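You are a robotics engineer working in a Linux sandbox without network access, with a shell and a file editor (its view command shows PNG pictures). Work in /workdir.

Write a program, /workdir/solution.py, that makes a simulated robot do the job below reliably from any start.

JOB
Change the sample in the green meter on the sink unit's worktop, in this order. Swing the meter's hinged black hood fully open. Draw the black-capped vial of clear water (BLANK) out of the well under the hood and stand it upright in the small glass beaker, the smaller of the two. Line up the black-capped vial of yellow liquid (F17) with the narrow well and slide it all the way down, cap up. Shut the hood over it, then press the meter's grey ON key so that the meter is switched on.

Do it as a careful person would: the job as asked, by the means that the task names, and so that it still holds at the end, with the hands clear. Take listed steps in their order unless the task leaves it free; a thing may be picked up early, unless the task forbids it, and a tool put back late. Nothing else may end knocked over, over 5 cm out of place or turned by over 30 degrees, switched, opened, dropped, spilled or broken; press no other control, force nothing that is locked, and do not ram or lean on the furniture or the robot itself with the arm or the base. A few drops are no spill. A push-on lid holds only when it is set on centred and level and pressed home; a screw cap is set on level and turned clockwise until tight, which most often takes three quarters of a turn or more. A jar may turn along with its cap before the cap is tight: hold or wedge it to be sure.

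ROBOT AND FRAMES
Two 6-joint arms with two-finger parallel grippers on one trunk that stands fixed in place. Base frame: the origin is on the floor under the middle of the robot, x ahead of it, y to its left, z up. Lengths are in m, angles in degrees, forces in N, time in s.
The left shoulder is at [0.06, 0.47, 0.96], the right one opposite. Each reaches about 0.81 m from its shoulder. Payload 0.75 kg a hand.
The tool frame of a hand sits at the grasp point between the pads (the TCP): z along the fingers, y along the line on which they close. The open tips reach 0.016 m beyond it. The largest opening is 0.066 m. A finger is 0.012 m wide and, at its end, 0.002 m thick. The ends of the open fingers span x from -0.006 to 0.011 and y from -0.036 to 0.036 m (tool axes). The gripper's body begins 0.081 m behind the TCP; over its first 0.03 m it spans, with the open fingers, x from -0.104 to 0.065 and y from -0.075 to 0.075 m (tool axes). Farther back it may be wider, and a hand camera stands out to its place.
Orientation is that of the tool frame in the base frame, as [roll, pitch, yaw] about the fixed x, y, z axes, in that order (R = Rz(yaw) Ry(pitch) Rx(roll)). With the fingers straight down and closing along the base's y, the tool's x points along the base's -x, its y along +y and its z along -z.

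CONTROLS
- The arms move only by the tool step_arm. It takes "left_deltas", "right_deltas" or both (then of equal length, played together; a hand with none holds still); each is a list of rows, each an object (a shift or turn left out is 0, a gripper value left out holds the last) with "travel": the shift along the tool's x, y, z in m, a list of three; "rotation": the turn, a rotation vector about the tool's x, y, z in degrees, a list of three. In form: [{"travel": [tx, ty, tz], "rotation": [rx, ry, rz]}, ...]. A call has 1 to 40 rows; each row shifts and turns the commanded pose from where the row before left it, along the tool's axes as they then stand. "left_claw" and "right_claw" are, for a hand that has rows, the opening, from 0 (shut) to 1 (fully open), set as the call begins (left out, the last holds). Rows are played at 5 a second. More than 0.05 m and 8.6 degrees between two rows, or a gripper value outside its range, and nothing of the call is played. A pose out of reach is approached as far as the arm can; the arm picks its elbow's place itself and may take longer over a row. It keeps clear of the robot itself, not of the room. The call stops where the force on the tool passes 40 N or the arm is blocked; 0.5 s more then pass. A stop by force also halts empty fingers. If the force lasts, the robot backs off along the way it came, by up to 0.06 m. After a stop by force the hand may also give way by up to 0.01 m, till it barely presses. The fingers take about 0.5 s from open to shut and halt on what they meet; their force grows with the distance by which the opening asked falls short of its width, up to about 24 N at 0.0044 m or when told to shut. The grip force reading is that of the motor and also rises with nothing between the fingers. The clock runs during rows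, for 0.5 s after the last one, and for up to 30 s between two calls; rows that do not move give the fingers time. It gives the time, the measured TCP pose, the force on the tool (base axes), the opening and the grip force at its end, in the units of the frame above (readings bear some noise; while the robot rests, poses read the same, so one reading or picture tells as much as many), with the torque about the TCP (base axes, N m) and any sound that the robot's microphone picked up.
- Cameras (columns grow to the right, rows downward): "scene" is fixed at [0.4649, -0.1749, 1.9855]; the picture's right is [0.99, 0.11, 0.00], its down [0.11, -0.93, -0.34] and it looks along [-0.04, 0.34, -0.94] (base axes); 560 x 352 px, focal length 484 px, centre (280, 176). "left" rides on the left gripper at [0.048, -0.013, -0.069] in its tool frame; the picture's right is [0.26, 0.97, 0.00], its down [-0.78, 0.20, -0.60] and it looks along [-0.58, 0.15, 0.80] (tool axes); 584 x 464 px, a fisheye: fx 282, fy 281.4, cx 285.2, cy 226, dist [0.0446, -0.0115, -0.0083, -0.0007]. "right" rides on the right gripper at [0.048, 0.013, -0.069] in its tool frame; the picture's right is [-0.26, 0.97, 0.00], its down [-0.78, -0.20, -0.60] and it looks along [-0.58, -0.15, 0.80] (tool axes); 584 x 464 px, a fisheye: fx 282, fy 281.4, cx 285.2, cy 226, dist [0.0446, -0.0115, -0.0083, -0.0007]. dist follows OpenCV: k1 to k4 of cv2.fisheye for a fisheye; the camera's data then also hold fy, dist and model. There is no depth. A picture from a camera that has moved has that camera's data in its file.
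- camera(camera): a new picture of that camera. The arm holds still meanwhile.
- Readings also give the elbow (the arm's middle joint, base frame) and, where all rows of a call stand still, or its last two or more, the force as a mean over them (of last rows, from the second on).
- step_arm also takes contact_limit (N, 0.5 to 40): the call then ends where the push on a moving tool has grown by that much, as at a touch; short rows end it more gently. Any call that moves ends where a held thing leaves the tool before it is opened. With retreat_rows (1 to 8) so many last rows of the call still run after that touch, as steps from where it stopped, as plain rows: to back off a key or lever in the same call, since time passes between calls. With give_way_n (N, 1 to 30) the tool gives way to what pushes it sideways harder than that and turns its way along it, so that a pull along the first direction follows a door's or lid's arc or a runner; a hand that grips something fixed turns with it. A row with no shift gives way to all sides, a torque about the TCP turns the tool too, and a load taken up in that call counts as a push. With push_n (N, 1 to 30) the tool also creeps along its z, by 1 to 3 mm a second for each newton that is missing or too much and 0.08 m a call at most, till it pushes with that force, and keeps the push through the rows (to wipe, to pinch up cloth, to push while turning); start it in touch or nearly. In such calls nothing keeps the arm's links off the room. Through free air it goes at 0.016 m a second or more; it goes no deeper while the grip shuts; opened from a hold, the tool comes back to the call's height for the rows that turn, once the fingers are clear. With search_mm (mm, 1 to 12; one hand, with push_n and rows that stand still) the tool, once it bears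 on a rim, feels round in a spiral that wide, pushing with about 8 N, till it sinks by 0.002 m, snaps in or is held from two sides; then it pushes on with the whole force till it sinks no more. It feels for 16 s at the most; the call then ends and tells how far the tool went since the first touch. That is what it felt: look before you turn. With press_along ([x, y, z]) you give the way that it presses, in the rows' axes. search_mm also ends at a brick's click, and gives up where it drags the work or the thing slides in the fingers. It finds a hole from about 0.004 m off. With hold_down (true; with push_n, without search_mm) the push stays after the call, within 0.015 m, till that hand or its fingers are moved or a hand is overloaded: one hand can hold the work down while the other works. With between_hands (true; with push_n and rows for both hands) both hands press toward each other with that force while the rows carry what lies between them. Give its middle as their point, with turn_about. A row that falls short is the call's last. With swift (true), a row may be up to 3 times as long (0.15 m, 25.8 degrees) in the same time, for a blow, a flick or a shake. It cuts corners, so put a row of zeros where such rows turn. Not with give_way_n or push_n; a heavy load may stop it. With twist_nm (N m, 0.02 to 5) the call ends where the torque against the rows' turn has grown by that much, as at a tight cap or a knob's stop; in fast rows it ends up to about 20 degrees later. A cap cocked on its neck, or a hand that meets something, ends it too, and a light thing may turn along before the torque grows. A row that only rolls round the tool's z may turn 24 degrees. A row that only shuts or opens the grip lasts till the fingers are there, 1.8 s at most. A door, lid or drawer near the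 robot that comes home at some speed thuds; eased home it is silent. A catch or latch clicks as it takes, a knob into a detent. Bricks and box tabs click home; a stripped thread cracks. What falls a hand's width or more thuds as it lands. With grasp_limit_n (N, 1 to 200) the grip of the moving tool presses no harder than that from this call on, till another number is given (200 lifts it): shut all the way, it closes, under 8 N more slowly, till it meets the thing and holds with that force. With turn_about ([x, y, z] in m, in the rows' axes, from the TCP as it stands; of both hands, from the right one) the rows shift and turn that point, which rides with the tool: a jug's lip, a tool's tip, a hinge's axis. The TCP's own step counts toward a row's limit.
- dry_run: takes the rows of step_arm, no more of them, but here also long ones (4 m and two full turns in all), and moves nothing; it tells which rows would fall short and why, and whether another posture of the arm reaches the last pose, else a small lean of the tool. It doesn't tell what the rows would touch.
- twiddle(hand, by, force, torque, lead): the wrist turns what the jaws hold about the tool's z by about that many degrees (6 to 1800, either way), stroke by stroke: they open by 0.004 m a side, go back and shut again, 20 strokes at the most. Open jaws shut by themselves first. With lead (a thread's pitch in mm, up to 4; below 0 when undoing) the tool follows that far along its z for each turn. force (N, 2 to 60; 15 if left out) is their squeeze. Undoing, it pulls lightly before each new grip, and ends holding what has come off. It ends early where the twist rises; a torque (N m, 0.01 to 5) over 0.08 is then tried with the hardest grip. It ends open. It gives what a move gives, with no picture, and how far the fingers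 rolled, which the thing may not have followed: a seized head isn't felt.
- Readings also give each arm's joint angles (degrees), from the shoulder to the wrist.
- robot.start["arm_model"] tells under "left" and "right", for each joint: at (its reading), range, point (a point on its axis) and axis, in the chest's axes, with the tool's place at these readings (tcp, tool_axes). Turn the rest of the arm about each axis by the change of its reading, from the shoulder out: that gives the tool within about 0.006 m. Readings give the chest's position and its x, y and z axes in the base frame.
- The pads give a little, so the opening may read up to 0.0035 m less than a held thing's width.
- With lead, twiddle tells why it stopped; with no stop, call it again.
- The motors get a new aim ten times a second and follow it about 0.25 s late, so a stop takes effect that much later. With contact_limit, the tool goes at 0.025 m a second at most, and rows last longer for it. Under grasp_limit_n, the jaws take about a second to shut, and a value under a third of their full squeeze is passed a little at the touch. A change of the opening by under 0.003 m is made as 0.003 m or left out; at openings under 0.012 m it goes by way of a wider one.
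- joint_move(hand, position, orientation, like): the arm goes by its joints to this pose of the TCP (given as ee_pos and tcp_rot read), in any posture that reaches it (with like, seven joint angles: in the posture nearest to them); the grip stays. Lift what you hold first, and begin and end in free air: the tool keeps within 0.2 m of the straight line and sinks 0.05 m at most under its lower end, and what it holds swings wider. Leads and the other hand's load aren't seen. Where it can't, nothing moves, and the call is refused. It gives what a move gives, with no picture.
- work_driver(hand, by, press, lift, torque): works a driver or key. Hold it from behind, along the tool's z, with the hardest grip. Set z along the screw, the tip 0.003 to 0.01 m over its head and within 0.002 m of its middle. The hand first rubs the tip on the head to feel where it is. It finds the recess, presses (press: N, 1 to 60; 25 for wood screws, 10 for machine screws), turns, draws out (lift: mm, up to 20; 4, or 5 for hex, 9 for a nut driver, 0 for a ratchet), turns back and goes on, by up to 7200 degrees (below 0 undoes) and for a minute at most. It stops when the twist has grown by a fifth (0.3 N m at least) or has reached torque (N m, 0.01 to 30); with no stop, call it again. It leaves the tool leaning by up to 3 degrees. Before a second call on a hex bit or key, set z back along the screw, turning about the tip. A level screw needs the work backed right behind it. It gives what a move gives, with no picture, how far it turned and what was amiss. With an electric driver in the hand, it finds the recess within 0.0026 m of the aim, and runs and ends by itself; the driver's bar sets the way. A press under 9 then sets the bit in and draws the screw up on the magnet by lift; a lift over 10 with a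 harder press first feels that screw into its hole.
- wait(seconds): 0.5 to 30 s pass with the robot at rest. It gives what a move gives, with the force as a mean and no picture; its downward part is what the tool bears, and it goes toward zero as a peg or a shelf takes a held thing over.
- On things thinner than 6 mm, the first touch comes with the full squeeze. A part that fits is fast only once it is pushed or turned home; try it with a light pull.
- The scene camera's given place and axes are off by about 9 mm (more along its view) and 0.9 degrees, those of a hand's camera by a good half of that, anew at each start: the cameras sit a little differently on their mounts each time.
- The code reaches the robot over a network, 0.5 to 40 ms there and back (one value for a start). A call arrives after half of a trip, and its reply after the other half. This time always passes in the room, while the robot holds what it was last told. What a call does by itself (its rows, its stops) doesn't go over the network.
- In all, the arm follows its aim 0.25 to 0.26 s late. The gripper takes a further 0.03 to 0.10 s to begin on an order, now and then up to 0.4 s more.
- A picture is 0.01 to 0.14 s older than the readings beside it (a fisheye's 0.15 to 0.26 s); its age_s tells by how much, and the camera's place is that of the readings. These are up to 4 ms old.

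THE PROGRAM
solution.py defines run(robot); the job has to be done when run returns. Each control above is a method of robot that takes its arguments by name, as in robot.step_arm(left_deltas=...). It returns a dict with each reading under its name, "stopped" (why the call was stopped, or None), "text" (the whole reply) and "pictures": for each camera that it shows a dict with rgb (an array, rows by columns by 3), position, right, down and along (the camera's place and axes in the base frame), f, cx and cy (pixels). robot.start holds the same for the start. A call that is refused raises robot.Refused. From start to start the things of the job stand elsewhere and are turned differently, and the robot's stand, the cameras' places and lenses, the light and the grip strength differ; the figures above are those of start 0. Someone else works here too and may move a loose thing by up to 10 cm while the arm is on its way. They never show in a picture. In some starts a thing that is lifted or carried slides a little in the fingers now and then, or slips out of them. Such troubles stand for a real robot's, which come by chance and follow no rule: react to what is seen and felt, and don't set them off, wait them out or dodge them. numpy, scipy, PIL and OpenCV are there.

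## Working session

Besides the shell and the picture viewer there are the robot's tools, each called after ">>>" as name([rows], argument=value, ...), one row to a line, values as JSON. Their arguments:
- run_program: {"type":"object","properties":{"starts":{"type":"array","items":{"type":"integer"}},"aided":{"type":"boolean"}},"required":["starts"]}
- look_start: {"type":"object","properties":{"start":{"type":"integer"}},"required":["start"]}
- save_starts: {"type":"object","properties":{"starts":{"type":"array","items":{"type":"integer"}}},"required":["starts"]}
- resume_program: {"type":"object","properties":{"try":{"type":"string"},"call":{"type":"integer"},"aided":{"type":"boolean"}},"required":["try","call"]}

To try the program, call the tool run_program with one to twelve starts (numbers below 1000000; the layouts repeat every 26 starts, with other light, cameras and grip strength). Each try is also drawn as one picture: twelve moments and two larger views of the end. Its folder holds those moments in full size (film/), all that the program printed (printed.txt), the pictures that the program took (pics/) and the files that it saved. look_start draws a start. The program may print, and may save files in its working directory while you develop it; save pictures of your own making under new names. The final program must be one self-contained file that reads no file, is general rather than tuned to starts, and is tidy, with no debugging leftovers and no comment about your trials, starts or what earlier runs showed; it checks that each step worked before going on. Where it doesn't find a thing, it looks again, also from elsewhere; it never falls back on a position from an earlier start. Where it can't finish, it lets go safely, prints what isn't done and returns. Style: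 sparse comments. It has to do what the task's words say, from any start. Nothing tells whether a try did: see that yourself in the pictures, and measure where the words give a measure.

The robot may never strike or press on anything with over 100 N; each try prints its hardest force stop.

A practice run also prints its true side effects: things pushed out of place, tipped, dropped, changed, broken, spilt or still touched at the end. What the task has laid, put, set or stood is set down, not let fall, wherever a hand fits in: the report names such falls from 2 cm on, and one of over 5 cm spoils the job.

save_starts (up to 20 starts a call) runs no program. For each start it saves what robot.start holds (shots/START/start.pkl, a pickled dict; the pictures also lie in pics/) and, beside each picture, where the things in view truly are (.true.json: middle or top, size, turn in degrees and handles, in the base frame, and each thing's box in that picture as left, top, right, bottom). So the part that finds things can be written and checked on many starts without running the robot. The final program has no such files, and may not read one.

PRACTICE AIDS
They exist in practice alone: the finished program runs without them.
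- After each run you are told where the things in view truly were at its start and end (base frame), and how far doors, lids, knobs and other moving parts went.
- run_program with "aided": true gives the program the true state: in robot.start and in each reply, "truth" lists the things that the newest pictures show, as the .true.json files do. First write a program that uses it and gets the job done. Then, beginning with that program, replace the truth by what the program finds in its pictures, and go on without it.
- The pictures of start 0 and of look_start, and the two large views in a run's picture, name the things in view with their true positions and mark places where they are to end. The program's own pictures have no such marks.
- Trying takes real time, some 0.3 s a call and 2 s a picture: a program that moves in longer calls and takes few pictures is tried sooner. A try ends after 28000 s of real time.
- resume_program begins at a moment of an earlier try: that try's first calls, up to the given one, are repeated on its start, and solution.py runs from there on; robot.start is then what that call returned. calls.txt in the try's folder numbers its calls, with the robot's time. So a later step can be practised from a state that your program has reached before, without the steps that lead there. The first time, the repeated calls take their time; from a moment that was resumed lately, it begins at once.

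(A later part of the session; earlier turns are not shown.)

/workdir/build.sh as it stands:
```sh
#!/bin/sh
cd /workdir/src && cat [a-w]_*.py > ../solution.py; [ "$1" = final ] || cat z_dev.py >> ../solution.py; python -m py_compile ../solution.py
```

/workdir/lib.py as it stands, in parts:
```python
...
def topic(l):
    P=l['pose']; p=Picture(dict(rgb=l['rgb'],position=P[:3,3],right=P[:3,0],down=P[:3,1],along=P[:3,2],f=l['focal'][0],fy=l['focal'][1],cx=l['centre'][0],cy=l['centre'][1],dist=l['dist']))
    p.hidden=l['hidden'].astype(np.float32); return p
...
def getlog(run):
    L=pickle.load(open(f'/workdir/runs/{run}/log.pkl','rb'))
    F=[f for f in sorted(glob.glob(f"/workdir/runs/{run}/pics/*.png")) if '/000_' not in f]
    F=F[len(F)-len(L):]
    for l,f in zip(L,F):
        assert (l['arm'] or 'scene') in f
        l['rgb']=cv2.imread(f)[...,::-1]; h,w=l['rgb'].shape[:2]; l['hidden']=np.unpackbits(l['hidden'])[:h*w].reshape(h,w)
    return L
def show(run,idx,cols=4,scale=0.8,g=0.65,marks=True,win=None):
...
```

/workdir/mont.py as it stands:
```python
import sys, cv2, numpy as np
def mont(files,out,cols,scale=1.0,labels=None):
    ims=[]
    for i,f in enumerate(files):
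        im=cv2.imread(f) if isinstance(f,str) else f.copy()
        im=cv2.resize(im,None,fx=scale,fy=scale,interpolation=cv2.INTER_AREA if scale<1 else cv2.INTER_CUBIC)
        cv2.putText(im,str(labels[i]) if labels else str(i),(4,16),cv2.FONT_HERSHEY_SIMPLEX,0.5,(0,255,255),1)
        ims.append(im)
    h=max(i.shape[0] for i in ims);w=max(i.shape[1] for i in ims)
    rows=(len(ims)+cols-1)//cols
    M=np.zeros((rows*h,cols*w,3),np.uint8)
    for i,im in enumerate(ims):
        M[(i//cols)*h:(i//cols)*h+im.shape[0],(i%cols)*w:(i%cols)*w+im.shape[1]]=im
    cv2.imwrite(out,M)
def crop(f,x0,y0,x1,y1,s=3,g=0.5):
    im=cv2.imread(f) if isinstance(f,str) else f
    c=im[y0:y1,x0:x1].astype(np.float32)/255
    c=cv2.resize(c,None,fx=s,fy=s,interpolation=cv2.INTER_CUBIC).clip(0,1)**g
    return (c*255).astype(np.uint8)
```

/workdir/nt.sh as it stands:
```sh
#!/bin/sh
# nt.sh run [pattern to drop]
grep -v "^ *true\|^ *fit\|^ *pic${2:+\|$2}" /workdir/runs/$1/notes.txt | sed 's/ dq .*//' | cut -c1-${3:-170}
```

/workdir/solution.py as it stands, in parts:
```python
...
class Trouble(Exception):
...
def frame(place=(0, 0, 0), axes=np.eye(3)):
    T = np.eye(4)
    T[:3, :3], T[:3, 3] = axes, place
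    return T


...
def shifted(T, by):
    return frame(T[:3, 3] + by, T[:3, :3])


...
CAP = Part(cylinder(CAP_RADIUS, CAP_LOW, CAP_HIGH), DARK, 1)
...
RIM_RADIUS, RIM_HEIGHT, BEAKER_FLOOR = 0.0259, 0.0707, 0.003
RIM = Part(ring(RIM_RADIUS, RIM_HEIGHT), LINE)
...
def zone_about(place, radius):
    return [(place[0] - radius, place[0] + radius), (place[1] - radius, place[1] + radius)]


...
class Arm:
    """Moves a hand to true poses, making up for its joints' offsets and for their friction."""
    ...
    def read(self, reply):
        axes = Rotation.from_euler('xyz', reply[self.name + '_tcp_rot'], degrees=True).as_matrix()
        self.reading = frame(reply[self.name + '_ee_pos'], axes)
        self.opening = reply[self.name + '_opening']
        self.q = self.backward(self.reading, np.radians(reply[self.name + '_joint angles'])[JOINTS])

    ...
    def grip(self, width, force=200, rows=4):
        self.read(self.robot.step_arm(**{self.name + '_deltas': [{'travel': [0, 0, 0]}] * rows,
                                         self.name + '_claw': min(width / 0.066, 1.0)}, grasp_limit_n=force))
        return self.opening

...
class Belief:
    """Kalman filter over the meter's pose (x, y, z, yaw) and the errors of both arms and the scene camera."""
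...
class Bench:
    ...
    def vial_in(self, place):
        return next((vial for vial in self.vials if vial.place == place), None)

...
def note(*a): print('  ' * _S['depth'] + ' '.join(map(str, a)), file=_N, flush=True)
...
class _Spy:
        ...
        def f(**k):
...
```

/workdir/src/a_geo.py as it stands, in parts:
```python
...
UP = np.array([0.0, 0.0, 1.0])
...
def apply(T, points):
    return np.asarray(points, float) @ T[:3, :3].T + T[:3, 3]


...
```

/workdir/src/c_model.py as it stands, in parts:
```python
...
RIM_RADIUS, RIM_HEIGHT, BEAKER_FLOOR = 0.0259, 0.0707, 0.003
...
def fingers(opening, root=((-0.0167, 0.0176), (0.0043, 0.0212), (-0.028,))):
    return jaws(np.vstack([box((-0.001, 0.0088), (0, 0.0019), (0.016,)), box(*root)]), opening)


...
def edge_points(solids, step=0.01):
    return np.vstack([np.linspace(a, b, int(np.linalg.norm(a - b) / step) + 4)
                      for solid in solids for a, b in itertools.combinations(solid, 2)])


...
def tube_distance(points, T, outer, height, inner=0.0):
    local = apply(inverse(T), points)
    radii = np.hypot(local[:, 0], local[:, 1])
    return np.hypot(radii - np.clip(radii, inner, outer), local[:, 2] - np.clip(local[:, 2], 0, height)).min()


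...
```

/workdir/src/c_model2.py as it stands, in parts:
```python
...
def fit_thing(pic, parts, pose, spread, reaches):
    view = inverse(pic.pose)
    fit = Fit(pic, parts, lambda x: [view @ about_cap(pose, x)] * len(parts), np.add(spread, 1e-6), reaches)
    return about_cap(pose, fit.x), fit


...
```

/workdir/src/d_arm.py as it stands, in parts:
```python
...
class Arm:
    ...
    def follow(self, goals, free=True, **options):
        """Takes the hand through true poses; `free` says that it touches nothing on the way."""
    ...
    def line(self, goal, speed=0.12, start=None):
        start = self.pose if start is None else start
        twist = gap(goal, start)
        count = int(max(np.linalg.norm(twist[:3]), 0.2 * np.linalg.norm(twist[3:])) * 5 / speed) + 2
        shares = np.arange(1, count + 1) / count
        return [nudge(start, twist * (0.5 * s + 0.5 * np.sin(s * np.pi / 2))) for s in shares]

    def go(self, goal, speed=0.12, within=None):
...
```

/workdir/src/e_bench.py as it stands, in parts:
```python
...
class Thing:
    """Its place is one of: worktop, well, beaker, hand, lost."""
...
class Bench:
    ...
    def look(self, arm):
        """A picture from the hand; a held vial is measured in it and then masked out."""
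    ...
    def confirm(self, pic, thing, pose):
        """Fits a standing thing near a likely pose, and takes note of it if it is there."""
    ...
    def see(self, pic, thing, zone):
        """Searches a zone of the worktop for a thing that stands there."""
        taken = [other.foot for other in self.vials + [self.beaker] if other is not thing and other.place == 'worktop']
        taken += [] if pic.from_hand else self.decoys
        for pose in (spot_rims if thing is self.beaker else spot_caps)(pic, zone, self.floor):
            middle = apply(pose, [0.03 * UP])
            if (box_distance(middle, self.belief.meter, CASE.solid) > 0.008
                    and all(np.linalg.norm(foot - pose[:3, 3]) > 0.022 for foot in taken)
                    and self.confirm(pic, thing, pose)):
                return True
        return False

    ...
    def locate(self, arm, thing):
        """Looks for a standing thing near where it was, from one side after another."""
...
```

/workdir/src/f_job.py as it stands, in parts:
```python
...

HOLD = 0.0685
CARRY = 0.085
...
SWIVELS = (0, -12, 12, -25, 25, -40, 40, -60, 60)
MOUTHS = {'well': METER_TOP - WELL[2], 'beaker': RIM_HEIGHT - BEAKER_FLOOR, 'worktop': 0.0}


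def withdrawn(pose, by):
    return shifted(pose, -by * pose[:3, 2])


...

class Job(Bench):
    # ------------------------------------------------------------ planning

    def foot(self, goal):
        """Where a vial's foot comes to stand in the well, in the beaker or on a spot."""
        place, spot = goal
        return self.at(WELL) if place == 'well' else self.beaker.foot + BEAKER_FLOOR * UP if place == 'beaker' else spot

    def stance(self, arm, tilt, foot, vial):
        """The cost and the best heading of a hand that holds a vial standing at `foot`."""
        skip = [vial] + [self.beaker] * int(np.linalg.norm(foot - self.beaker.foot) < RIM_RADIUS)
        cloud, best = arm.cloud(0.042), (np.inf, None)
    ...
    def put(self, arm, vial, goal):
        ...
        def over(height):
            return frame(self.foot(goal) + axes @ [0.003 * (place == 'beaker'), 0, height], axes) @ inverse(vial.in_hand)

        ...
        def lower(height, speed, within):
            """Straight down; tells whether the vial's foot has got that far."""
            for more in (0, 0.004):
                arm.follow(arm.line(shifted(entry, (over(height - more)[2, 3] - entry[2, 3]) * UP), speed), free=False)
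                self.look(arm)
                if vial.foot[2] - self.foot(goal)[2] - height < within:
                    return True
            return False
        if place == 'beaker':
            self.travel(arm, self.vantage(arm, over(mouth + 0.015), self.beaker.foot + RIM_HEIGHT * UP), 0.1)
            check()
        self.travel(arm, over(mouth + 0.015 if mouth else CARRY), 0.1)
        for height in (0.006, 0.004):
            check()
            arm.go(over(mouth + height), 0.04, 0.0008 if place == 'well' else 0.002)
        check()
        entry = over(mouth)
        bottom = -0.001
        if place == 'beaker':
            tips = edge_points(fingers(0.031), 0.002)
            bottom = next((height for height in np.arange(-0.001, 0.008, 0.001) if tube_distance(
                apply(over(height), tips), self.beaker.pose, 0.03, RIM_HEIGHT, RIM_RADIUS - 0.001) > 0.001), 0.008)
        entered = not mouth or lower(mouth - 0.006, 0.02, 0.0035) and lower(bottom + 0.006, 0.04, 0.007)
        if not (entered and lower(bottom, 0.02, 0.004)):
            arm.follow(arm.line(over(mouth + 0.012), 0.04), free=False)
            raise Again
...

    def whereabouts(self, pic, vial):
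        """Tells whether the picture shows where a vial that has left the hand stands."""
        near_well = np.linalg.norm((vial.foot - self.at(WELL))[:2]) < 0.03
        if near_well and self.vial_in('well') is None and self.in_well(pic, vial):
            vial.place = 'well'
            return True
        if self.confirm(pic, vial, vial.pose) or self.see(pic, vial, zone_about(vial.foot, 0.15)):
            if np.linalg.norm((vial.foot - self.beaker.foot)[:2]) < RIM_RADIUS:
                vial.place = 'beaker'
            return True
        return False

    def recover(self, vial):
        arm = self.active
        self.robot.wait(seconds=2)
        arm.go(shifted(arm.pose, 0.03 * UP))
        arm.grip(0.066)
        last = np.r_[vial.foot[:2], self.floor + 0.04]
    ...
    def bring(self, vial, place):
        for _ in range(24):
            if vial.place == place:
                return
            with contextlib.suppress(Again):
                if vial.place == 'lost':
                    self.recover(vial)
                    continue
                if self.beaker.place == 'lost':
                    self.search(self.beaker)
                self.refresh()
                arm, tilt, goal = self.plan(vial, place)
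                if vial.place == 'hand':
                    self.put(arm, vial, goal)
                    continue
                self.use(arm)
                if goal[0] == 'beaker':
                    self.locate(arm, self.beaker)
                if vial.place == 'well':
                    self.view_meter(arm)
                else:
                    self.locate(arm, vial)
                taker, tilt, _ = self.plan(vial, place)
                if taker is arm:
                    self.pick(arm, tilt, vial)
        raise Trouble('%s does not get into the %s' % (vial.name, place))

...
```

View /workdir/v/e.png

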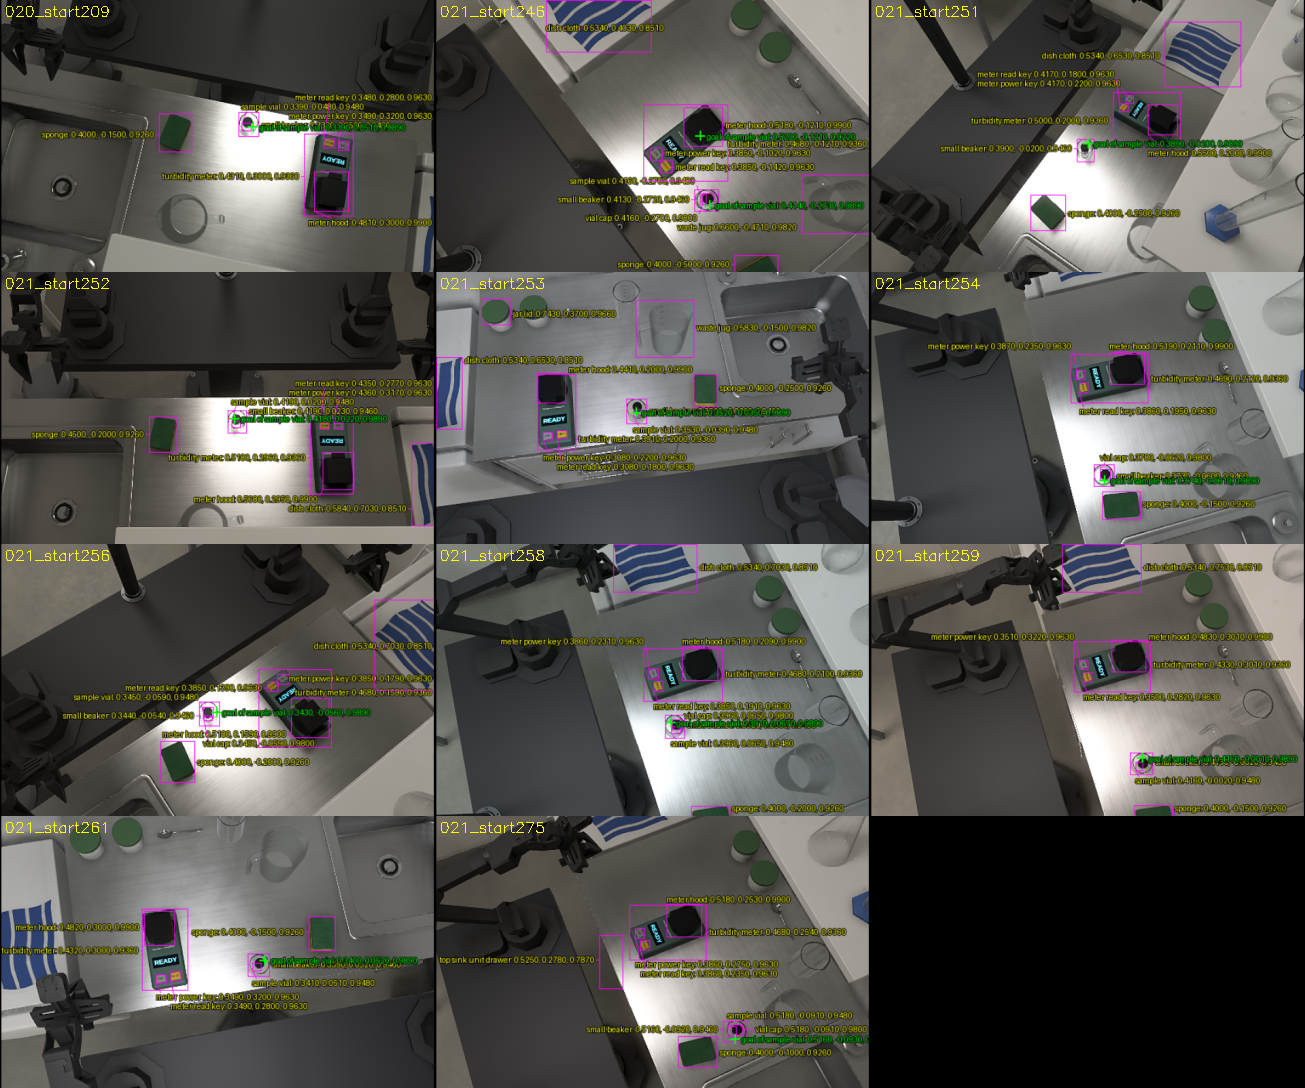

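```bash
cd /workdir && grep -A62 "> put (left, the BLANK" runs/021_start254/notes.txt | grep -v "^ *pic" | sed 's/ dq .*//' | cut -c1-170 | tail -38; python -c "
from lib import *
L=getlog('021_start254'); idx=[i for i,l in enumerate(L) if l['held'] and 'BLANK' in l['held']]; show('021_start254',idx[-5:]+[idx[-1]+1],3,0.9)"
```

```text
    in_hand [ 1.2 -0.2 68.3] 39.6
      fit pic18 [33] [43] 0.77 x [-0.46 -0.27  0.01 -0.   -0.   -0.  ] err [0.18 0.17 0.38 0.   0.   0.  ]
    confirm -> True small beaker worktop [380.2 -51.7 914.2]
    mv l 2 [ 380.7  -53.1 1066.6] miss [ 0.04 -0.12  2.67 -0.23  0.05  0.09] F [13.5, -23.1, 6.8] op 0.0258 
      fit pic19 [31] [38] 0.82 x [ 0.01 -0.06 -0.01 -7.62 -1.45 -0.  ] err [ 0.68  0.18  0.27 10.57 11.54  0.  ]
    in_hand [ 1.1 -0.2 68.3] 39.5
      fit pic19 [30] [42] 0.71 x [ 0.25  0.03 -0.22 -0.   -0.    0.  ] err [0.18 0.17 0.37 0.   0.   0.  ]
    confirm -> True small beaker worktop [380.5 -51.6 913.9]
    mv l 5 [ 380.9  -53.1 1056.5] miss [ 0.28 -0.41  2.05 -0.4  -0.19 -0.02] F [13.9, -21.1, 6.2] op 0.0258 
      fit pic20 [28] [38] 0.74 x [ 0.14 -0.   -0.12 -5.43  3.71 -0.  ] err [ 0.7   0.22  0.29 12.22 12.89  0.  ]
    in_hand [ 0.9 -0.3 68.5] 39.8
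    mv l 9 [ 380.9  -53.1 1001.9] miss [ 0.35 -0.64 -0.8  -0.24 -0.25  0.15] F [2.6, -3.6, 7.0] op 0.0258 
      fit pic21 [31] [37] 0.84 x [ 0.37  0.04 -0.32 -5.66 14.9   0.  ] err [ 0.69  0.21  0.28 10.07 11.28  0.  ]
    in_hand [ 0.7 -0.3 68.7] 40.5
    mv l 3 [380.9 -53.1 996.1] miss [ 0.06 -0.25  4.51  0.01 -0.08  0.15] F [-0.7, 3.6, 0.1] op 0.0258 
      fit pic22 [30] [37] 0.81 x [ 0.56  0.06 -0.41 -6.79 14.25  0.  ] err [ 0.66  0.2   0.27  9.72 11.44  0.  ]
    in_hand [ 0.5 -0.3 68.8] 40.4
    mv l 4 [380.9 -53.1 992.1] miss [ 0.91 -2.67  3.67 -0.53 -0.53  0.09] F [4.1, -7.2, 10.6] op 0.0257 
      fit pic23 [24] [37] 0.65 x [ 0.41  0.02 -0.28 -5.35 31.58  0.  ] err [ 0.72  0.25  0.3  12.56 14.24  0.  ]
      fit pic23 [22] [45] 0.49 x [ -0.09  -0.33  -2.66   3.41 -18.66   0.  ] err [ 0.74  0.26  0.37 13.58 14.2   0.  ]
      fit pic23 [7] [36] 0.19 x [  0.07  -0.09   3.21  -2.05 -28.09  -0.  ] err [ 0.92  0.49  0.27 14.2  18.2   0.  ]
      fit pic23 [22] [45] 0.49 x [ -0.01  -0.32   1.3    3.61 -19.87   0.  ] err [ 0.75  0.26  0.37 13.6  14.21  0.  ]
      fit pic23 [24] [37] 0.65 x [ -0.19   0.03  -0.15   0.06 -69.36  -0.  ] err [ 0.77  0.2   0.2  10.23 14.44  0.  ]
      fit pic23 [9] [38] 0.24 x [ 0.44 -0.18 -0.38 -1.   51.97 -0.  ] err [ 0.93  0.44  0.29 13.21 13.88  0.  ]
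      fit pic23 [1] [34] 0.03 x [ 0.01  0.    0.69 -0.01  0.78  0.  ] err [ 1.    0.5   0.57 15.   39.75  0.  ]
      fit pic23 [11] [44] 0.25 x [  0.19  -0.15  -0.02   0.73 -10.97   0.  ] err [ 0.83  0.28  0.51 13.95 30.39  0.  ]
      fit pic23 [17] [38] 0.45 x [-0.25 -0.03  1.11  1.9  36.3  -0.  ] err [ 0.84  0.28  0.68 13.52 33.57  0.  ]
      fit pic23 [20] [46] 0.43 x [ 0.71 -0.37 -3.06 -0.17 49.44  0.  ] err [ 0.7   0.26  0.47 12.91 16.84  0.  ]
      fit pic23 [17] [38] 0.45 x [-0.52  0.03 -2.98  2.36 34.37 -0.  ] err [ 0.85  0.29  0.69 13.57 33.86  0.  ]
      fit pic23 [21] [46] 0.46 x [ 1.01 -0.45  1.02 -0.07 52.76  0.  ] err [ 0.7   0.25  0.47 12.97 16.63  0.  ]
    in_hand [ 0.6 -0.3 68.6] 41.4
    grip (0.031,) 0.0298 0.1
    mv l 4 [ 381.4  -54.7 1013.6] miss [ 1.   -1.41  0.37 -0.08 -0.06  0.25] F [-0.2, 1.6, -9.7] op 0.032 
    mv l 4 [ 373.5  -42.6 1033.1] miss [0.4  0.57 1.68 0.08 0.05 0.02] F [11.9, -19.6, 1.7] op 0.032 
        fit pic24 [43] [49] 0.88 x [-1.46  2.65  0.16 -0.   -0.   -0.  ] err [0.46 0.12 0.33 0.   0.   0.  ]
      confirm -> True BLANK vial worktop [385.8 -53.1 917.8]
    whereabouts -> True BLANK vial beaker [385.8 -53.1 917.8]
> bring (the F17 vial, well)  #64
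```

View /workdir/v/a.png

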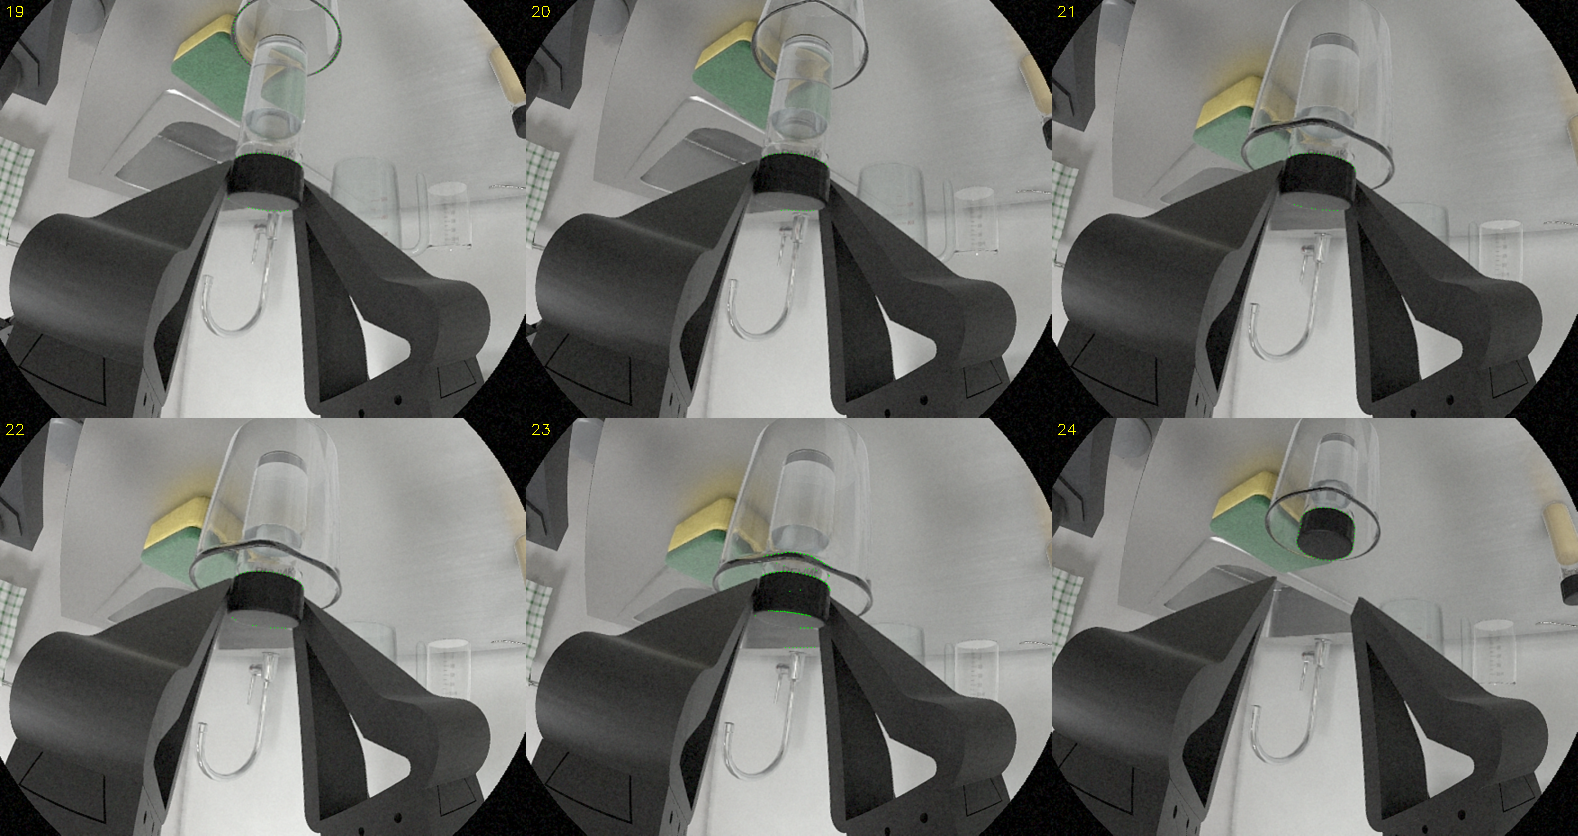

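```bash
cd /workdir && cp solution.py old/sol_021.py && python - <<'EOF'
p='src/e_bench.py'; s=open(p).read()
s=s.replace("""        taken = [other.foot for other in self.vials + [self.beaker] if other is not thing and other.place == 'worktop']
        taken += [] if pic.from_hand else self.decoys
""","""        taken = [] if pic.from_hand else list(self.decoys)
        if thing is not self.beaker:
            taken += [self.beaker.foot if vial.place == 'beaker' else vial.foot
                      for vial in self.vials if vial is not thing and vial.place in ('worktop', 'beaker')]
""")
open(p,'w').write(s)

p='src/f_job.py'; s=open(p).read()
s=s.replace("""        if self.confirm(pic, vial, vial.pose) or self.see(pic, vial, zone_about(vial.foot, 0.15)):
            if np.linalg.norm((vial.foot - self.beaker.foot)[:2]) < RIM_RADIUS:
                vial.place = 'beaker'
            return True
        return False
""","""        if self.confirm(pic, vial, vial.pose) or self.see(pic, vial, zone_about(vial.foot, 0.15)):
            self.in_beaker(pic, vial)
            return True
        return False

    def in_beaker(self, pic, vial):
        \"\"\"Takes note of it if the picture shows the beaker's rim round a standing vial.\"\"\"
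        if self.see(pic, self.beaker, zone_about(vial.foot, 0.014)):
            vial.place = 'beaker'
        return vial.place == 'beaker'
""")
s=s.replace("""                else:
                    self.locate(arm, vial)
                taker""","""                elif self.in_beaker(self.locate(arm, vial), vial):
                    continue
                taker""")
open(p,'w').write(s)
EOF
cat > t21.py <<'EOF'
from lib import *
# in_beaker on the pictures after each release, and on standing samples (negatives)
class J(Job):
    def __init__(s): pass
for d in sorted(glob.glob('runs/01[789]*')+glob.glob('runs/02[01]*')):
    L=getlog(d[5:]); out=[]
    T=open(d+'/notes.txt').read().split('\n'); n=None
    for l in T:
        l=l.strip()
        if l.startswith('pic '): n=int(l.split()[1])
        if l.startswith('whereabouts -> True') and 'well' not in l or l.startswith('see -> True F17') and L[n]['arm']:
            foot=np.array(l[l.index('[')+1:l.index(']')].split(),float)/1000
            j=J(); j.belief=Belief(); M=L[n]['meter']; j.belief.x[:3]=M[:3,3]; j.decoys=[]
            j.beaker=Thing('b',[RIM],'lost'); v=Thing('v',[CAP],'worktop'); v.pose=frame(foot); j.vials=[v]
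            r=j.in_beaker(topic(L[n]),v)
            want=' beaker ' in l
            out.append(('ok' if r==want else 'BAD%d'%n)+('+%.0f'%(1000*np.linalg.norm((j.beaker.foot-foot)[:2])) if r else '-'))
    print(d[5:],*out)
EOF
python t21.py | paste - -
```

```text
017_start106 ok+4 ok- ok- ok- ok-	017_start110 ok- ok+5 ok- ok- ok-
017_start119 ok- ok+6 ok-	017_start120 ok-
017_start127 ok- ok+6 ok-	017_start132 ok+5 ok- ok- ok- ok-
017_start135 ok+5 ok- ok- ok- ok-	017_start138 ok+3 ok-
018_start224 ok- ok+2 ok-	019_start208 ok+4 ok-
019_start209	019_start211 ok+2 ok- ok-
019_start212 ok+3 ok-	019_start215 ok+4 ok- ok- ok-
019_start217 ok+3 ok-	019_start218 ok+5 ok-
019_start219 ok- ok+2 ok- ok-	019_start221 ok+6 ok-
019_start222 ok+5 ok-	020_start209 ok+5 ok-
021_start246 ok+7 ok-	021_start251 ok+5 ok-
021_start252 ok+4 ok-	021_start253 ok+5 ok-
021_start254 ok+3 ok-	021_start256 ok+6 ok-
021_start258 ok+7 ok-	021_start259 ok+5 ok-
021_start261 ok+4 ok-	021_start275 ok- ok+5 ok-
```

```bash
cd /workdir && python - <<'EOF'
p='src/f_job.py'; s=open(p).read()
s=s.replace("""                elif self.in_beaker(self.locate(arm, vial), vial):
                    continue
""","""                elif self.in_beaker(self.locate(arm, vial), vial) and place == 'beaker':
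                    return
""")
open(p,'w').write(s)
EOF
cat > faults.py <<'EOF'


_DONE = set()
def _once(key):
    if key in _DONE: return False
    _DONE.add(key); note('FAULT', key); return True
def _before(cls, name, f):
    g = getattr(cls, name)
    def h(self, *a, **k):
        f(self, *a); return g(self, *a, **k)
    setattr(cls, name, h)
def _shove(j, d): j.belief.x[[0, 1, 3]] += d
if 'move' in FAULT:
    def _pick(j, arm, tilt, vial):
        if vial is j.sample and _once('sample'): vial.pose = shifted(vial.pose, [-0.05, 0.03, 0])
    def _put(j, arm, vial, goal):
        if goal[0] == 'beaker' and _once('beaker'): j.beaker.pose = shifted(j.beaker.pose, [-0.02, 0.06, 0])
        if goal[0] == 'well' and _once('well'): _shove(j, [-0.03, 0.04, 0.1])
    _before(Job, 'pick', _pick); _before(Job, 'put', _put)
    _before(Job, 'lead_hood', lambda j, *a: _once('hood') and _shove(j, [-0.03, 0.06, -0.15]))
    _before(Job, 'press_key', lambda j, *a: _once('key') and _shove(j, [-0.04, -0.03, 0]))
if 'slip' in FAULT or 'drop' in FAULT:
    _f0 = Arm.follow
    def _follow(s, goals, free=True, **k):
        j = _S['job']; v = j.vial_in('hand')
        if 'slip' in FAULT and v and not free and _once('slip' + v.name):
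            _f0(s, goals[:2], False); s.grip(0.034); s.grip(0, 20); return 'slipped'
        if 'drop' in FAULT and v and free and v.name[4] == FAULT[-1] and _once('drop' + v.name):
            _f0(s, goals[:max(1, len(goals) // 4)], False); s.grip(0.034); s.grip(0, 20); return 'slipped'
        return _f0(s, goals, free, **k)
    Arm.follow = _follow
if 'stuck' in FAULT:
    def _put(j, arm, vial, goal):
        if goal[0] == 'well': raise Trouble('injected')
    _before(Job, 'put', _put)
EOF
cat > fault.sh <<'EOF'
#!/bin/sh
cd /workdir && ./build.sh && echo "FAULT = '$1'" >> solution.py && cat faults.py >> solution.py && python -m py_compile solution.py && echo built $1
EOF
chmod +x fault.sh; ./fault.sh move
```

```text
built move
```

>>> run_program(starts=[258,246])

```text
start 258: the program ran to its end; ended at 222 s after 161 calls; force stops 0; side effects: none; picture: runs/022_start258/film.png
truly, at the start (base frame, m): meter hood middle [0.518, 0.208, 0.99], turned to -0.0 degrees (shut 0.0, open 100.0); small beaker middle [0.392, 0.066, 0.946], turned 117.0 degrees; sample vial middle [0.5, 0.058, 0.945], turned 90.0 degrees; meter power key middle [0.385, 0.228, 0.963], slid to -0.0 (shut 0.0, open 0.002); meter read key middle [0.385, 0.188, 0.963], slid to -0.0 (shut 0.0, open 0.002); turbidity meter middle [0.467, 0.208, 0.936], turned 0.0 degrees; vial cap middle [0.5, 0.058, 0.977], turned 90.0 degrees; sponge middle [0.4, -0.2, 0.926]
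truly, at the end (base frame, m): meter hood middle [0.517, 0.208, 0.99], turned to -0.0 degrees (shut 0.0, open 100.0); sample vial middle [0.393, 0.067, 0.948], turned 69.0 degrees; small beaker middle [0.392, 0.066, 0.946], turned 117.0 degrees; meter power key middle [0.385, 0.228, 0.963], slid to -0.0 (shut 0.0, open 0.002); meter read key middle [0.385, 0.188, 0.963], slid to -0.0 (shut 0.0, open 0.002); turbidity meter middle [0.467, 0.208, 0.936], turned 0.0 degrees; sponge middle [0.4, -0.2, 0.926]; tap spout middle [0.75, -0.552, 1.182], turned to 0.0 degrees (shut 0.0, open 60.0); dish cloth middle [0.534, 0.703, 0.851], its own corners [[0.665, 0.579, 0.851], [0.662, 0.817, 0.853], [0.419, 0.818, 0.851], [0.422, 0.581, 0.852]], 100% lying open; vial cap middle [0.393, 0.067, 0.98], turned 69.0 degrees
truly, parts that move: meter hood turns from 0 (shut) to 100 (open) degrees: -0 at the start, -0 to 100 on the way, -0 at the end; meter power key slides from 0 (shut) to 2 (open) mm: -0 at the start, -0 to 2 on the way, -0 at the end; meter read key slides from 0 (shut) to 2 (open) mm: -0 at the start, -0 to -0 on the way, -0 at the end; tap spout turns from 0 (shut) to 60 (open) degrees: 0 at the start, 0 to 0 on the way, 0 at the end; top sink unit drawer slides from 0 (shut) to 475 (open) mm: 0 at the start, 0 to 0 on the way, 0 at the end; second sink unit drawer slides from 0 (shut) to 475 (open) mm: 0 at the start, 0 to 0 on the way, 0 at the end

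start 246: the program ran to its end; ended at 182 s after 114 calls; force stops 0; side effects: sample beaker was pushed out of place; sample beaker is still touched; picture: runs/022_start246/film.png
truly, at the start (base frame, m): meter hood middle [0.518, -0.121, 0.99], turned to -0.0 degrees (shut 0.0, open 100.0); small beaker middle [0.413, -0.273, 0.946], turned -17.0 degrees; sample vial middle [0.5, -0.271, 0.945], turned 90.0 degrees; meter well top [0.52, -0.121, 0.922], turned 0.0 degrees; meter power key middle [0.385, -0.101, 0.963], slid to -0.0 (shut 0.0, open 0.002); meter read key middle [0.385, -0.141, 0.963], slid to -0.0 (shut 0.0, open 0.002); vial cap middle [0.5, -0.271, 0.977], turned 90.0 degrees; sponge middle [0.4, -0.5, 0.926]; turbidity meter middle [0.467, -0.121, 0.936], turned 0.0 degrees; dish cloth middle [0.534, 0.403, 0.851], its own corners [[0.665, 0.279, 0.851], [0.662, 0.517, 0.853], [0.419, 0.518, 0.851], [0.422, 0.281, 0.852]], 100% lying open; waste jug middle [0.66, -0.471, 0.982], turned 100.0 degrees
truly, at the end (base frame, m): meter hood middle [0.594, -0.121, 1.01], turned to 100.0 degrees (shut 0.0, open 100.0); sample vial middle [0.374, -0.466, 1.11], turned 62.0 degrees; small beaker middle [0.37, -0.466, 1.107], turned -44.0 degrees; sample vial middle [0.5, -0.271, 0.945], turned 90.0 degrees; meter well top [0.52, -0.121, 0.922], turned 0.0 degrees; meter power key middle [0.385, -0.102, 0.963], slid to -0.0 (shut 0.0, open 0.002); vial cap middle [0.366, -0.468, 1.141], turned 62.0 degrees; sponge middle [0.4, -0.5, 0.926]; vial cap middle [0.5, -0.271, 0.977], turned 90.0 degrees; waste jug middle [0.66, -0.471, 0.982], turned 100.0 degrees; dish cloth middle [0.534, 0.403, 0.851], its own corners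 [[0.665, 0.279, 0.851], [0.662, 0.517, 0.853], [0.419, 0.518, 0.851], [0.422, 0.281, 0.852]], 100% lying open; meter read key middle [0.385, -0.142, 0.963], slid to -0.0 (shut 0.0, open 0.002); turbidity meter middle [0.468, -0.121, 0.936], turned 0.0 degrees
truly, parts that move: meter hood turns from 0 (shut) to 100 (open) degrees: -0 at the start, -0 to 100 on the way, 100 at the end; meter power key slides from 0 (shut) to 2 (open) mm: -0 at the start, -0 to -0 on the way, -0 at the end; meter read key slides from 0 (shut) to 2 (open) mm: -0 at the start, -0 to -0 on the way, -0 at the end; top sink unit drawer slides from 0 (shut) to 475 (open) mm: 0 at the start, 0 to 0 on the way, 0 at the end; second sink unit drawer slides from 0 (shut) to 475 (open) mm: 0 at the start, 0 to 0 on the way, 0 at the end
Stopped: the BLANK vial is not to be found. Not done: stand the BLANK vial in the beaker, slide the F17 vial into the well, shut the hood, switch the meter on.
```

```bash
cd /workdir && sh nt.sh 022_start246 "" 150 | sed -n '/> pick (right, .., the BLANK/,/> recover/p' | grep -v "track True\|see -> \|see_meter" ; python -c "
from lib import *
L=getlog('022_start246'); idx=[i for i,l in enumerate(L) if l['held'] and 'BLANK' in l['held']]; print(idx); show('022_start246',idx[-5:]+[idx[-1]+1],3,0.9)"
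```

```text
  > pick (right, 30, the BLANK vial)  #43
    grip (0.042,) 0.0417 0.0
    mv r 4 [ 492.8 -135.7 1043.8] miss [-0.08  0.07  0.89 -0.25 -0.06  0.04] F [0.7, 2.2, 6.7] op 0.0417 
    mv r 4 [ 503.7 -127.1 1019.4] miss [ 0.54 -0.63  0.62 -0.2  -0.25  0.03] F [1.0, -0.3, 6.1] op 0.0417 
    mv r 4 [ 512.3 -120.5 1000.3] miss [-0.52 -0.06 -0.77  0.01  0.12 -0.02] F [-13.3, -9.9, -2.1] op 0.0417 
    grip (0, 20) 0.0255 18.3
    mv r 9 [ 513.7 -119.5 1073.5] miss [-0.16  0.51 -1.94  0.08 -0.11  0.05] F [-16.9, -12.2, -9.1] op 0.0255 
    in_hand [ 1.8  0.  69. ] 29.9
  > refresh ()  #52
  plan -> (right, 30, (beaker, None)) BLANK vial in_hand [ 1.8  0.  69. ] 29.9
  FAULT beaker
  > put (right, the BLANK vial, (beaker, None))  #53
    in_hand [ 1.7  0.  69. ] 30.0
    mv r 10 [ 351.9 -163.  1075. ] miss [ 0.96  0.43  0.69 -0.12 -0.61 -0.05] F [11.5, 10.5, 4.5] op 0.0255 
    in_hand [ 1.7  0.  69.1] 29.9
    confirm -> False small beaker worktop [ 386.8 -211.9  910.6]
    > locate (right, the small beaker)  #56
      in_hand [ 1.5  0.1 69.2] 29.7
      mv r 8 [ 392.5 -283.8 1101.3] miss [-0.2  -1.11 -1.1   0.24  0.   -0.03] F [11.7, 7.3, 3.6] op 0.0255 
      in_hand [ 1.6  0.1 69.2] 29.8
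        confirm -> True small beaker worktop [ 407.  -272.2  909.3]
    !! put Again()
  > refresh ()  #59
  plan -> (right, 30, (beaker, None)) BLANK vial in_hand [ 1.6  0.1 69.2] 29.8
  > put (right, the BLANK vial, (beaker, None))  #60
    in_hand [ 1.6  0.1 69.2] 29.8
    mv r 5 [ 379.7 -218.7 1074. ] miss [-1.62  0.15  0.09  0.22 -0.04  0.3 ] F [-0.9, -2.9, 1.8] op 0.0255 
    in_hand [ 1.7  0.2 69.2] 30.2
    confirm -> True small beaker worktop [ 406.4 -272.4  910.1]
    mv r 5 [ 409.5 -270.6 1074.8] miss [ 0.71  0.23  0.49 -0.1   0.14  0.07] F [11.4, 8.5, 4.6] op 0.0255 
    in_hand [ 1.7  0.1 69.1] 30.1
    confirm -> True small beaker worktop [ 407.1 -272.3  909.1]
    mv r 3 [ 410.3 -270.5 1064.6] miss [1.12 0.12 0.82 0.06 0.03 0.06] F [-0.6, -0.9, 5.4] op 0.0255 
    in_hand [ 1.7  0.1 69.1] 29.9
    confirm -> True small beaker worktop [ 407.  -272.5  909.1]
    mv r 2 [ 410.2 -270.7 1062.8] miss [ 0.01 -0.01 -0.58 -0.01  0.04 -0.1 ] F [13.2, 5.4, 3.6] op 0.0255 
    in_hand [ 1.5  0.  69.2] 29.7
    confirm -> True small beaker worktop [ 407.2 -272.1  909.5]
    mv r 4 [ 410.3 -270.4 1053.2] miss [ 0.15  0.5  -0.12 -0.17 -0.03 -0.17] F [1.1, 0.0, 6.0] op 0.0255 
    in_hand [ 1.4  0.  69.3] 29.6
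    mv r 9 [ 410.3 -270.4  996.6] miss [ 0.15  0.35 -0.19 -0.08  0.14 -0.11] F [-0.9, 0.8, 6.5] op 0.0255 
    in_hand [ 1.6  0.1 69.2] 29.9
    mv r 3 [ 410.3 -270.4  990.4] miss [ 0.55  0.44  0.82  0.08 -0.12 -0.12] F [3.9, 1.3, 8.4] op 0.0255 
    in_hand [ 1.8  0.1 69. ] 30.0
    grip (0.031,) 0.0311 0.0
    mv r 4 [ 409.9 -270.5 1011.1] miss [-0.01  0.27 -2.08 -0.05  0.09  0.02] F [2.1, 1.4, -9.1] op 0.0311 
    mv r 4 [ 399.2 -276.5 1030.7] miss [-0.12  0.52 -0.02  0.05 -0.09  0.02] F [2.5, 2.5, -10.3] op 0.0311 
      confirm -> False BLANK vial lost [ 410.6 -270.3  912.9]
        confirm -> False BLANK vial lost [ 410.6 -270.3  912.9]
        confirm -> False BLANK vial lost [ 410.6 -270.3  912.9]
    whereabouts -> False BLANK vial lost [ 410.6 -270.3  912.9]
  > recover (the BLANK vial)  #79
[19, 20, 21, 22, 23, 24, 25, 26, 27, 28, 29, 30, 31, 32, 33]
```

View /workdir/v/a.png

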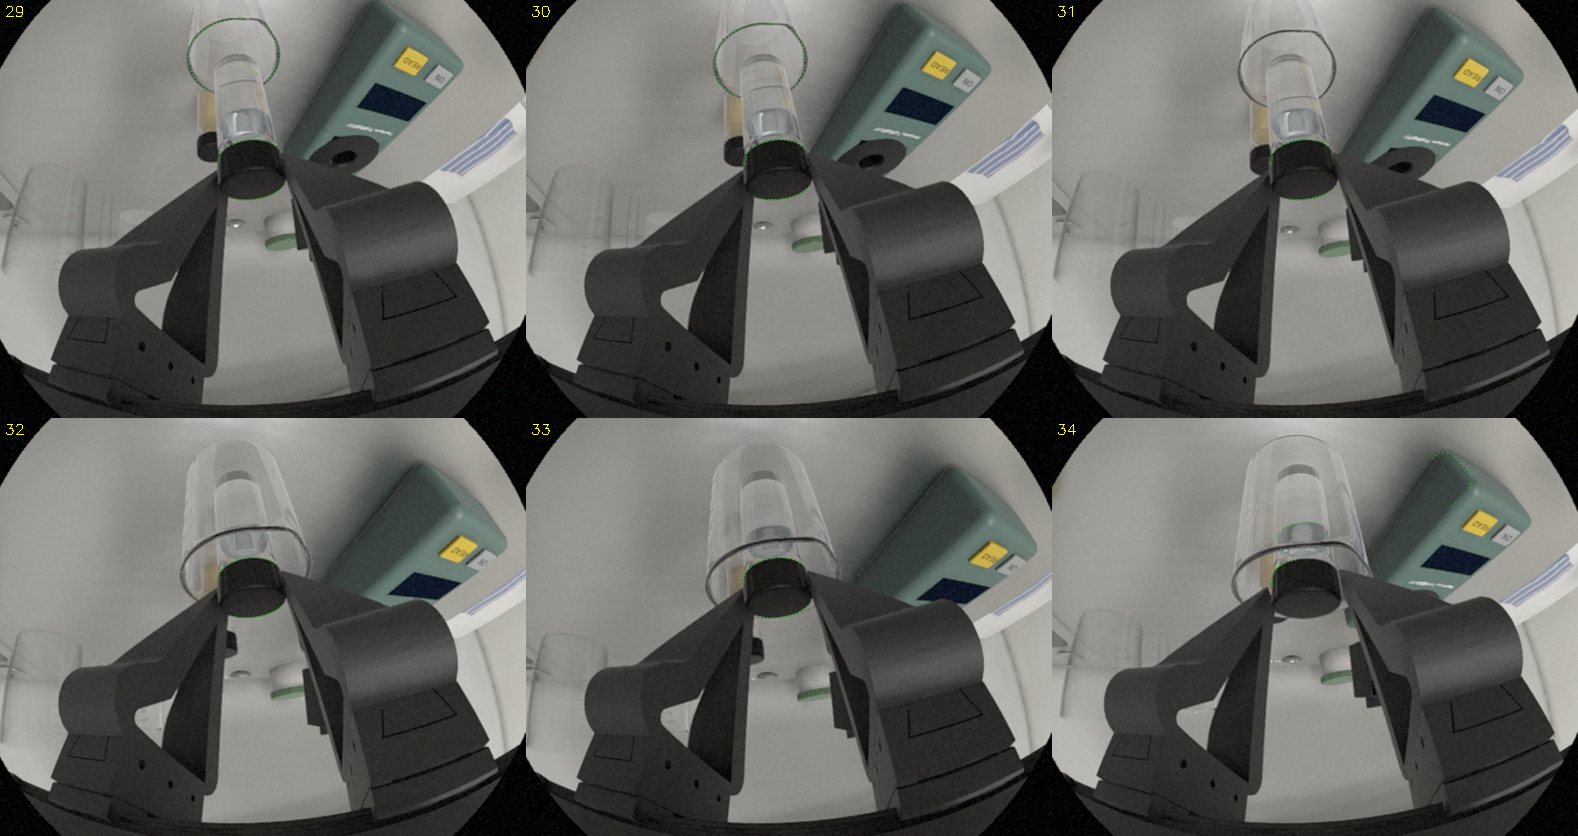

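```bash
cd /workdir && python - <<'EOF'
p='src/f_job.py'; s=open(p).read()
old=s[s.index("        entry = over(mouth)\n"):s.index("    def whereabouts")]
new='''        entry, bottom = over(mouth), -0.001
        if place == 'beaker':
            # Fingertips that open deep in the beaker wedge themselves in it.
            tips = edge_points(fingers(RELEASE[place]), 0.002)
            while bottom < 0.009 and tube_distance(apply(over(bottom), tips), self.beaker.pose, 0.03, RIM_HEIGHT, 0.02) == 0:
                bottom += 0.001
            bottom += self.wedged * 0.003
        entered = not mouth or lower(mouth - 0.006, 0.02, 0.0035) and lower(bottom + 0.006, 0.04, 0.007)
        if not (entered and lower(bottom, 0.02, 0.004) and self.let_go(arm, vial, RELEASE[place])):
            arm.follow(arm.line(over(mouth + 0.012), 0.04), free=False)
            raise Again
        arm.go(withdrawn(arm.pose, 0.025), 0.06)
        self.whereabouts(arm.look(), vial)

    def let_go(self, arm, vial, width):
        """Opens the fingers and rises; if the vial comes along, goes back and holds it again."""
        low = arm.pose
        arm.grip(width)
        arm.go(withdrawn(shifted(low, 0.016 * UP), 0.002), 0.04)
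        if fit_thing(arm.look(), [CAP], arm.pose @ vial.in_hand, (0.002,) * 3 + (0.04, 0.04, 0), (8, 4, 2))[1].share < 0.5:
            vial.place = 'lost'
            return True
        arm.follow(arm.line(low, 0.02), free=False)
        arm.grip(0, 20)
        self.wedged += 1
        return False

'''
s=s.replace(old,new)
s=s.replace("HOLD = 0.0685","HOLD = 0.0695")
s=s.replace("""'worktop': 0.0}
""","""'worktop': 0.0}
RELEASE = {'well': 0.038, 'beaker': 0.03, 'worktop': 0.038}
""")
s=s.replace("""class Job(Bench):
""","""class Job(Bench):
    wedged = 0

""")
open(p,'w').write(s)
EOF
cat > t22.py <<'EOF'
from lib import *
# the cling test on pictures after a release
for d in sorted(glob.glob('runs/019*')+glob.glob('runs/02*')):
    L=getlog(d[5:]); out=[]
    for a,b in zip(L,L[1:]):
        if a['held'] and not b['held'] and b['arm']:
            f=fit_thing(topic(b),[CAP],b['tool']@a['in_hand'],(0.002,)*3+(0.04,0.04,0),(8,4,2))[1]
            out.append('%.2f/%d'%(f.share,f.sought[0]))
    print(d[5:],*out)
EOF
python t22.py | paste - - -
```

```text
019_start208 0.10/51 0.28/58	019_start209 0.91/46	019_start211 0.10/42 0.05/56
019_start212 0.11/56 0.05/65	019_start215 0.09/47 0.10/58 0.07/57	019_start217 0.00/48 0.17/53
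019_start218 0.17/47 0.17/54	019_start219 0.01/69 0.06/54 0.15/52	019_start221 0.06/51 0.13/60
019_start222 0.08/50 0.02/60	020_start209 0.04/45 0.09/57	021_start246 0.06/47 0.04/52
021_start251 0.04/50 0.14/57	021_start252 0.02/53 0.20/64	021_start253 0.02/50 0.04/56
021_start254 0.20/50 0.22/58	021_start256 0.12/50 0.04/51	021_start258 0.02/46 0.20/54
021_start259 0.14/50 0.22/64	021_start261 0.10/48 0.06/54	021_start275 0.00/62 0.11/56 0.22/64
022_start246 1.00/41	022_start258 0.06/47 0.20/54	
```

```bash
cd /workdir && ./fault.sh "move slip"
```

```text
built move slip
```

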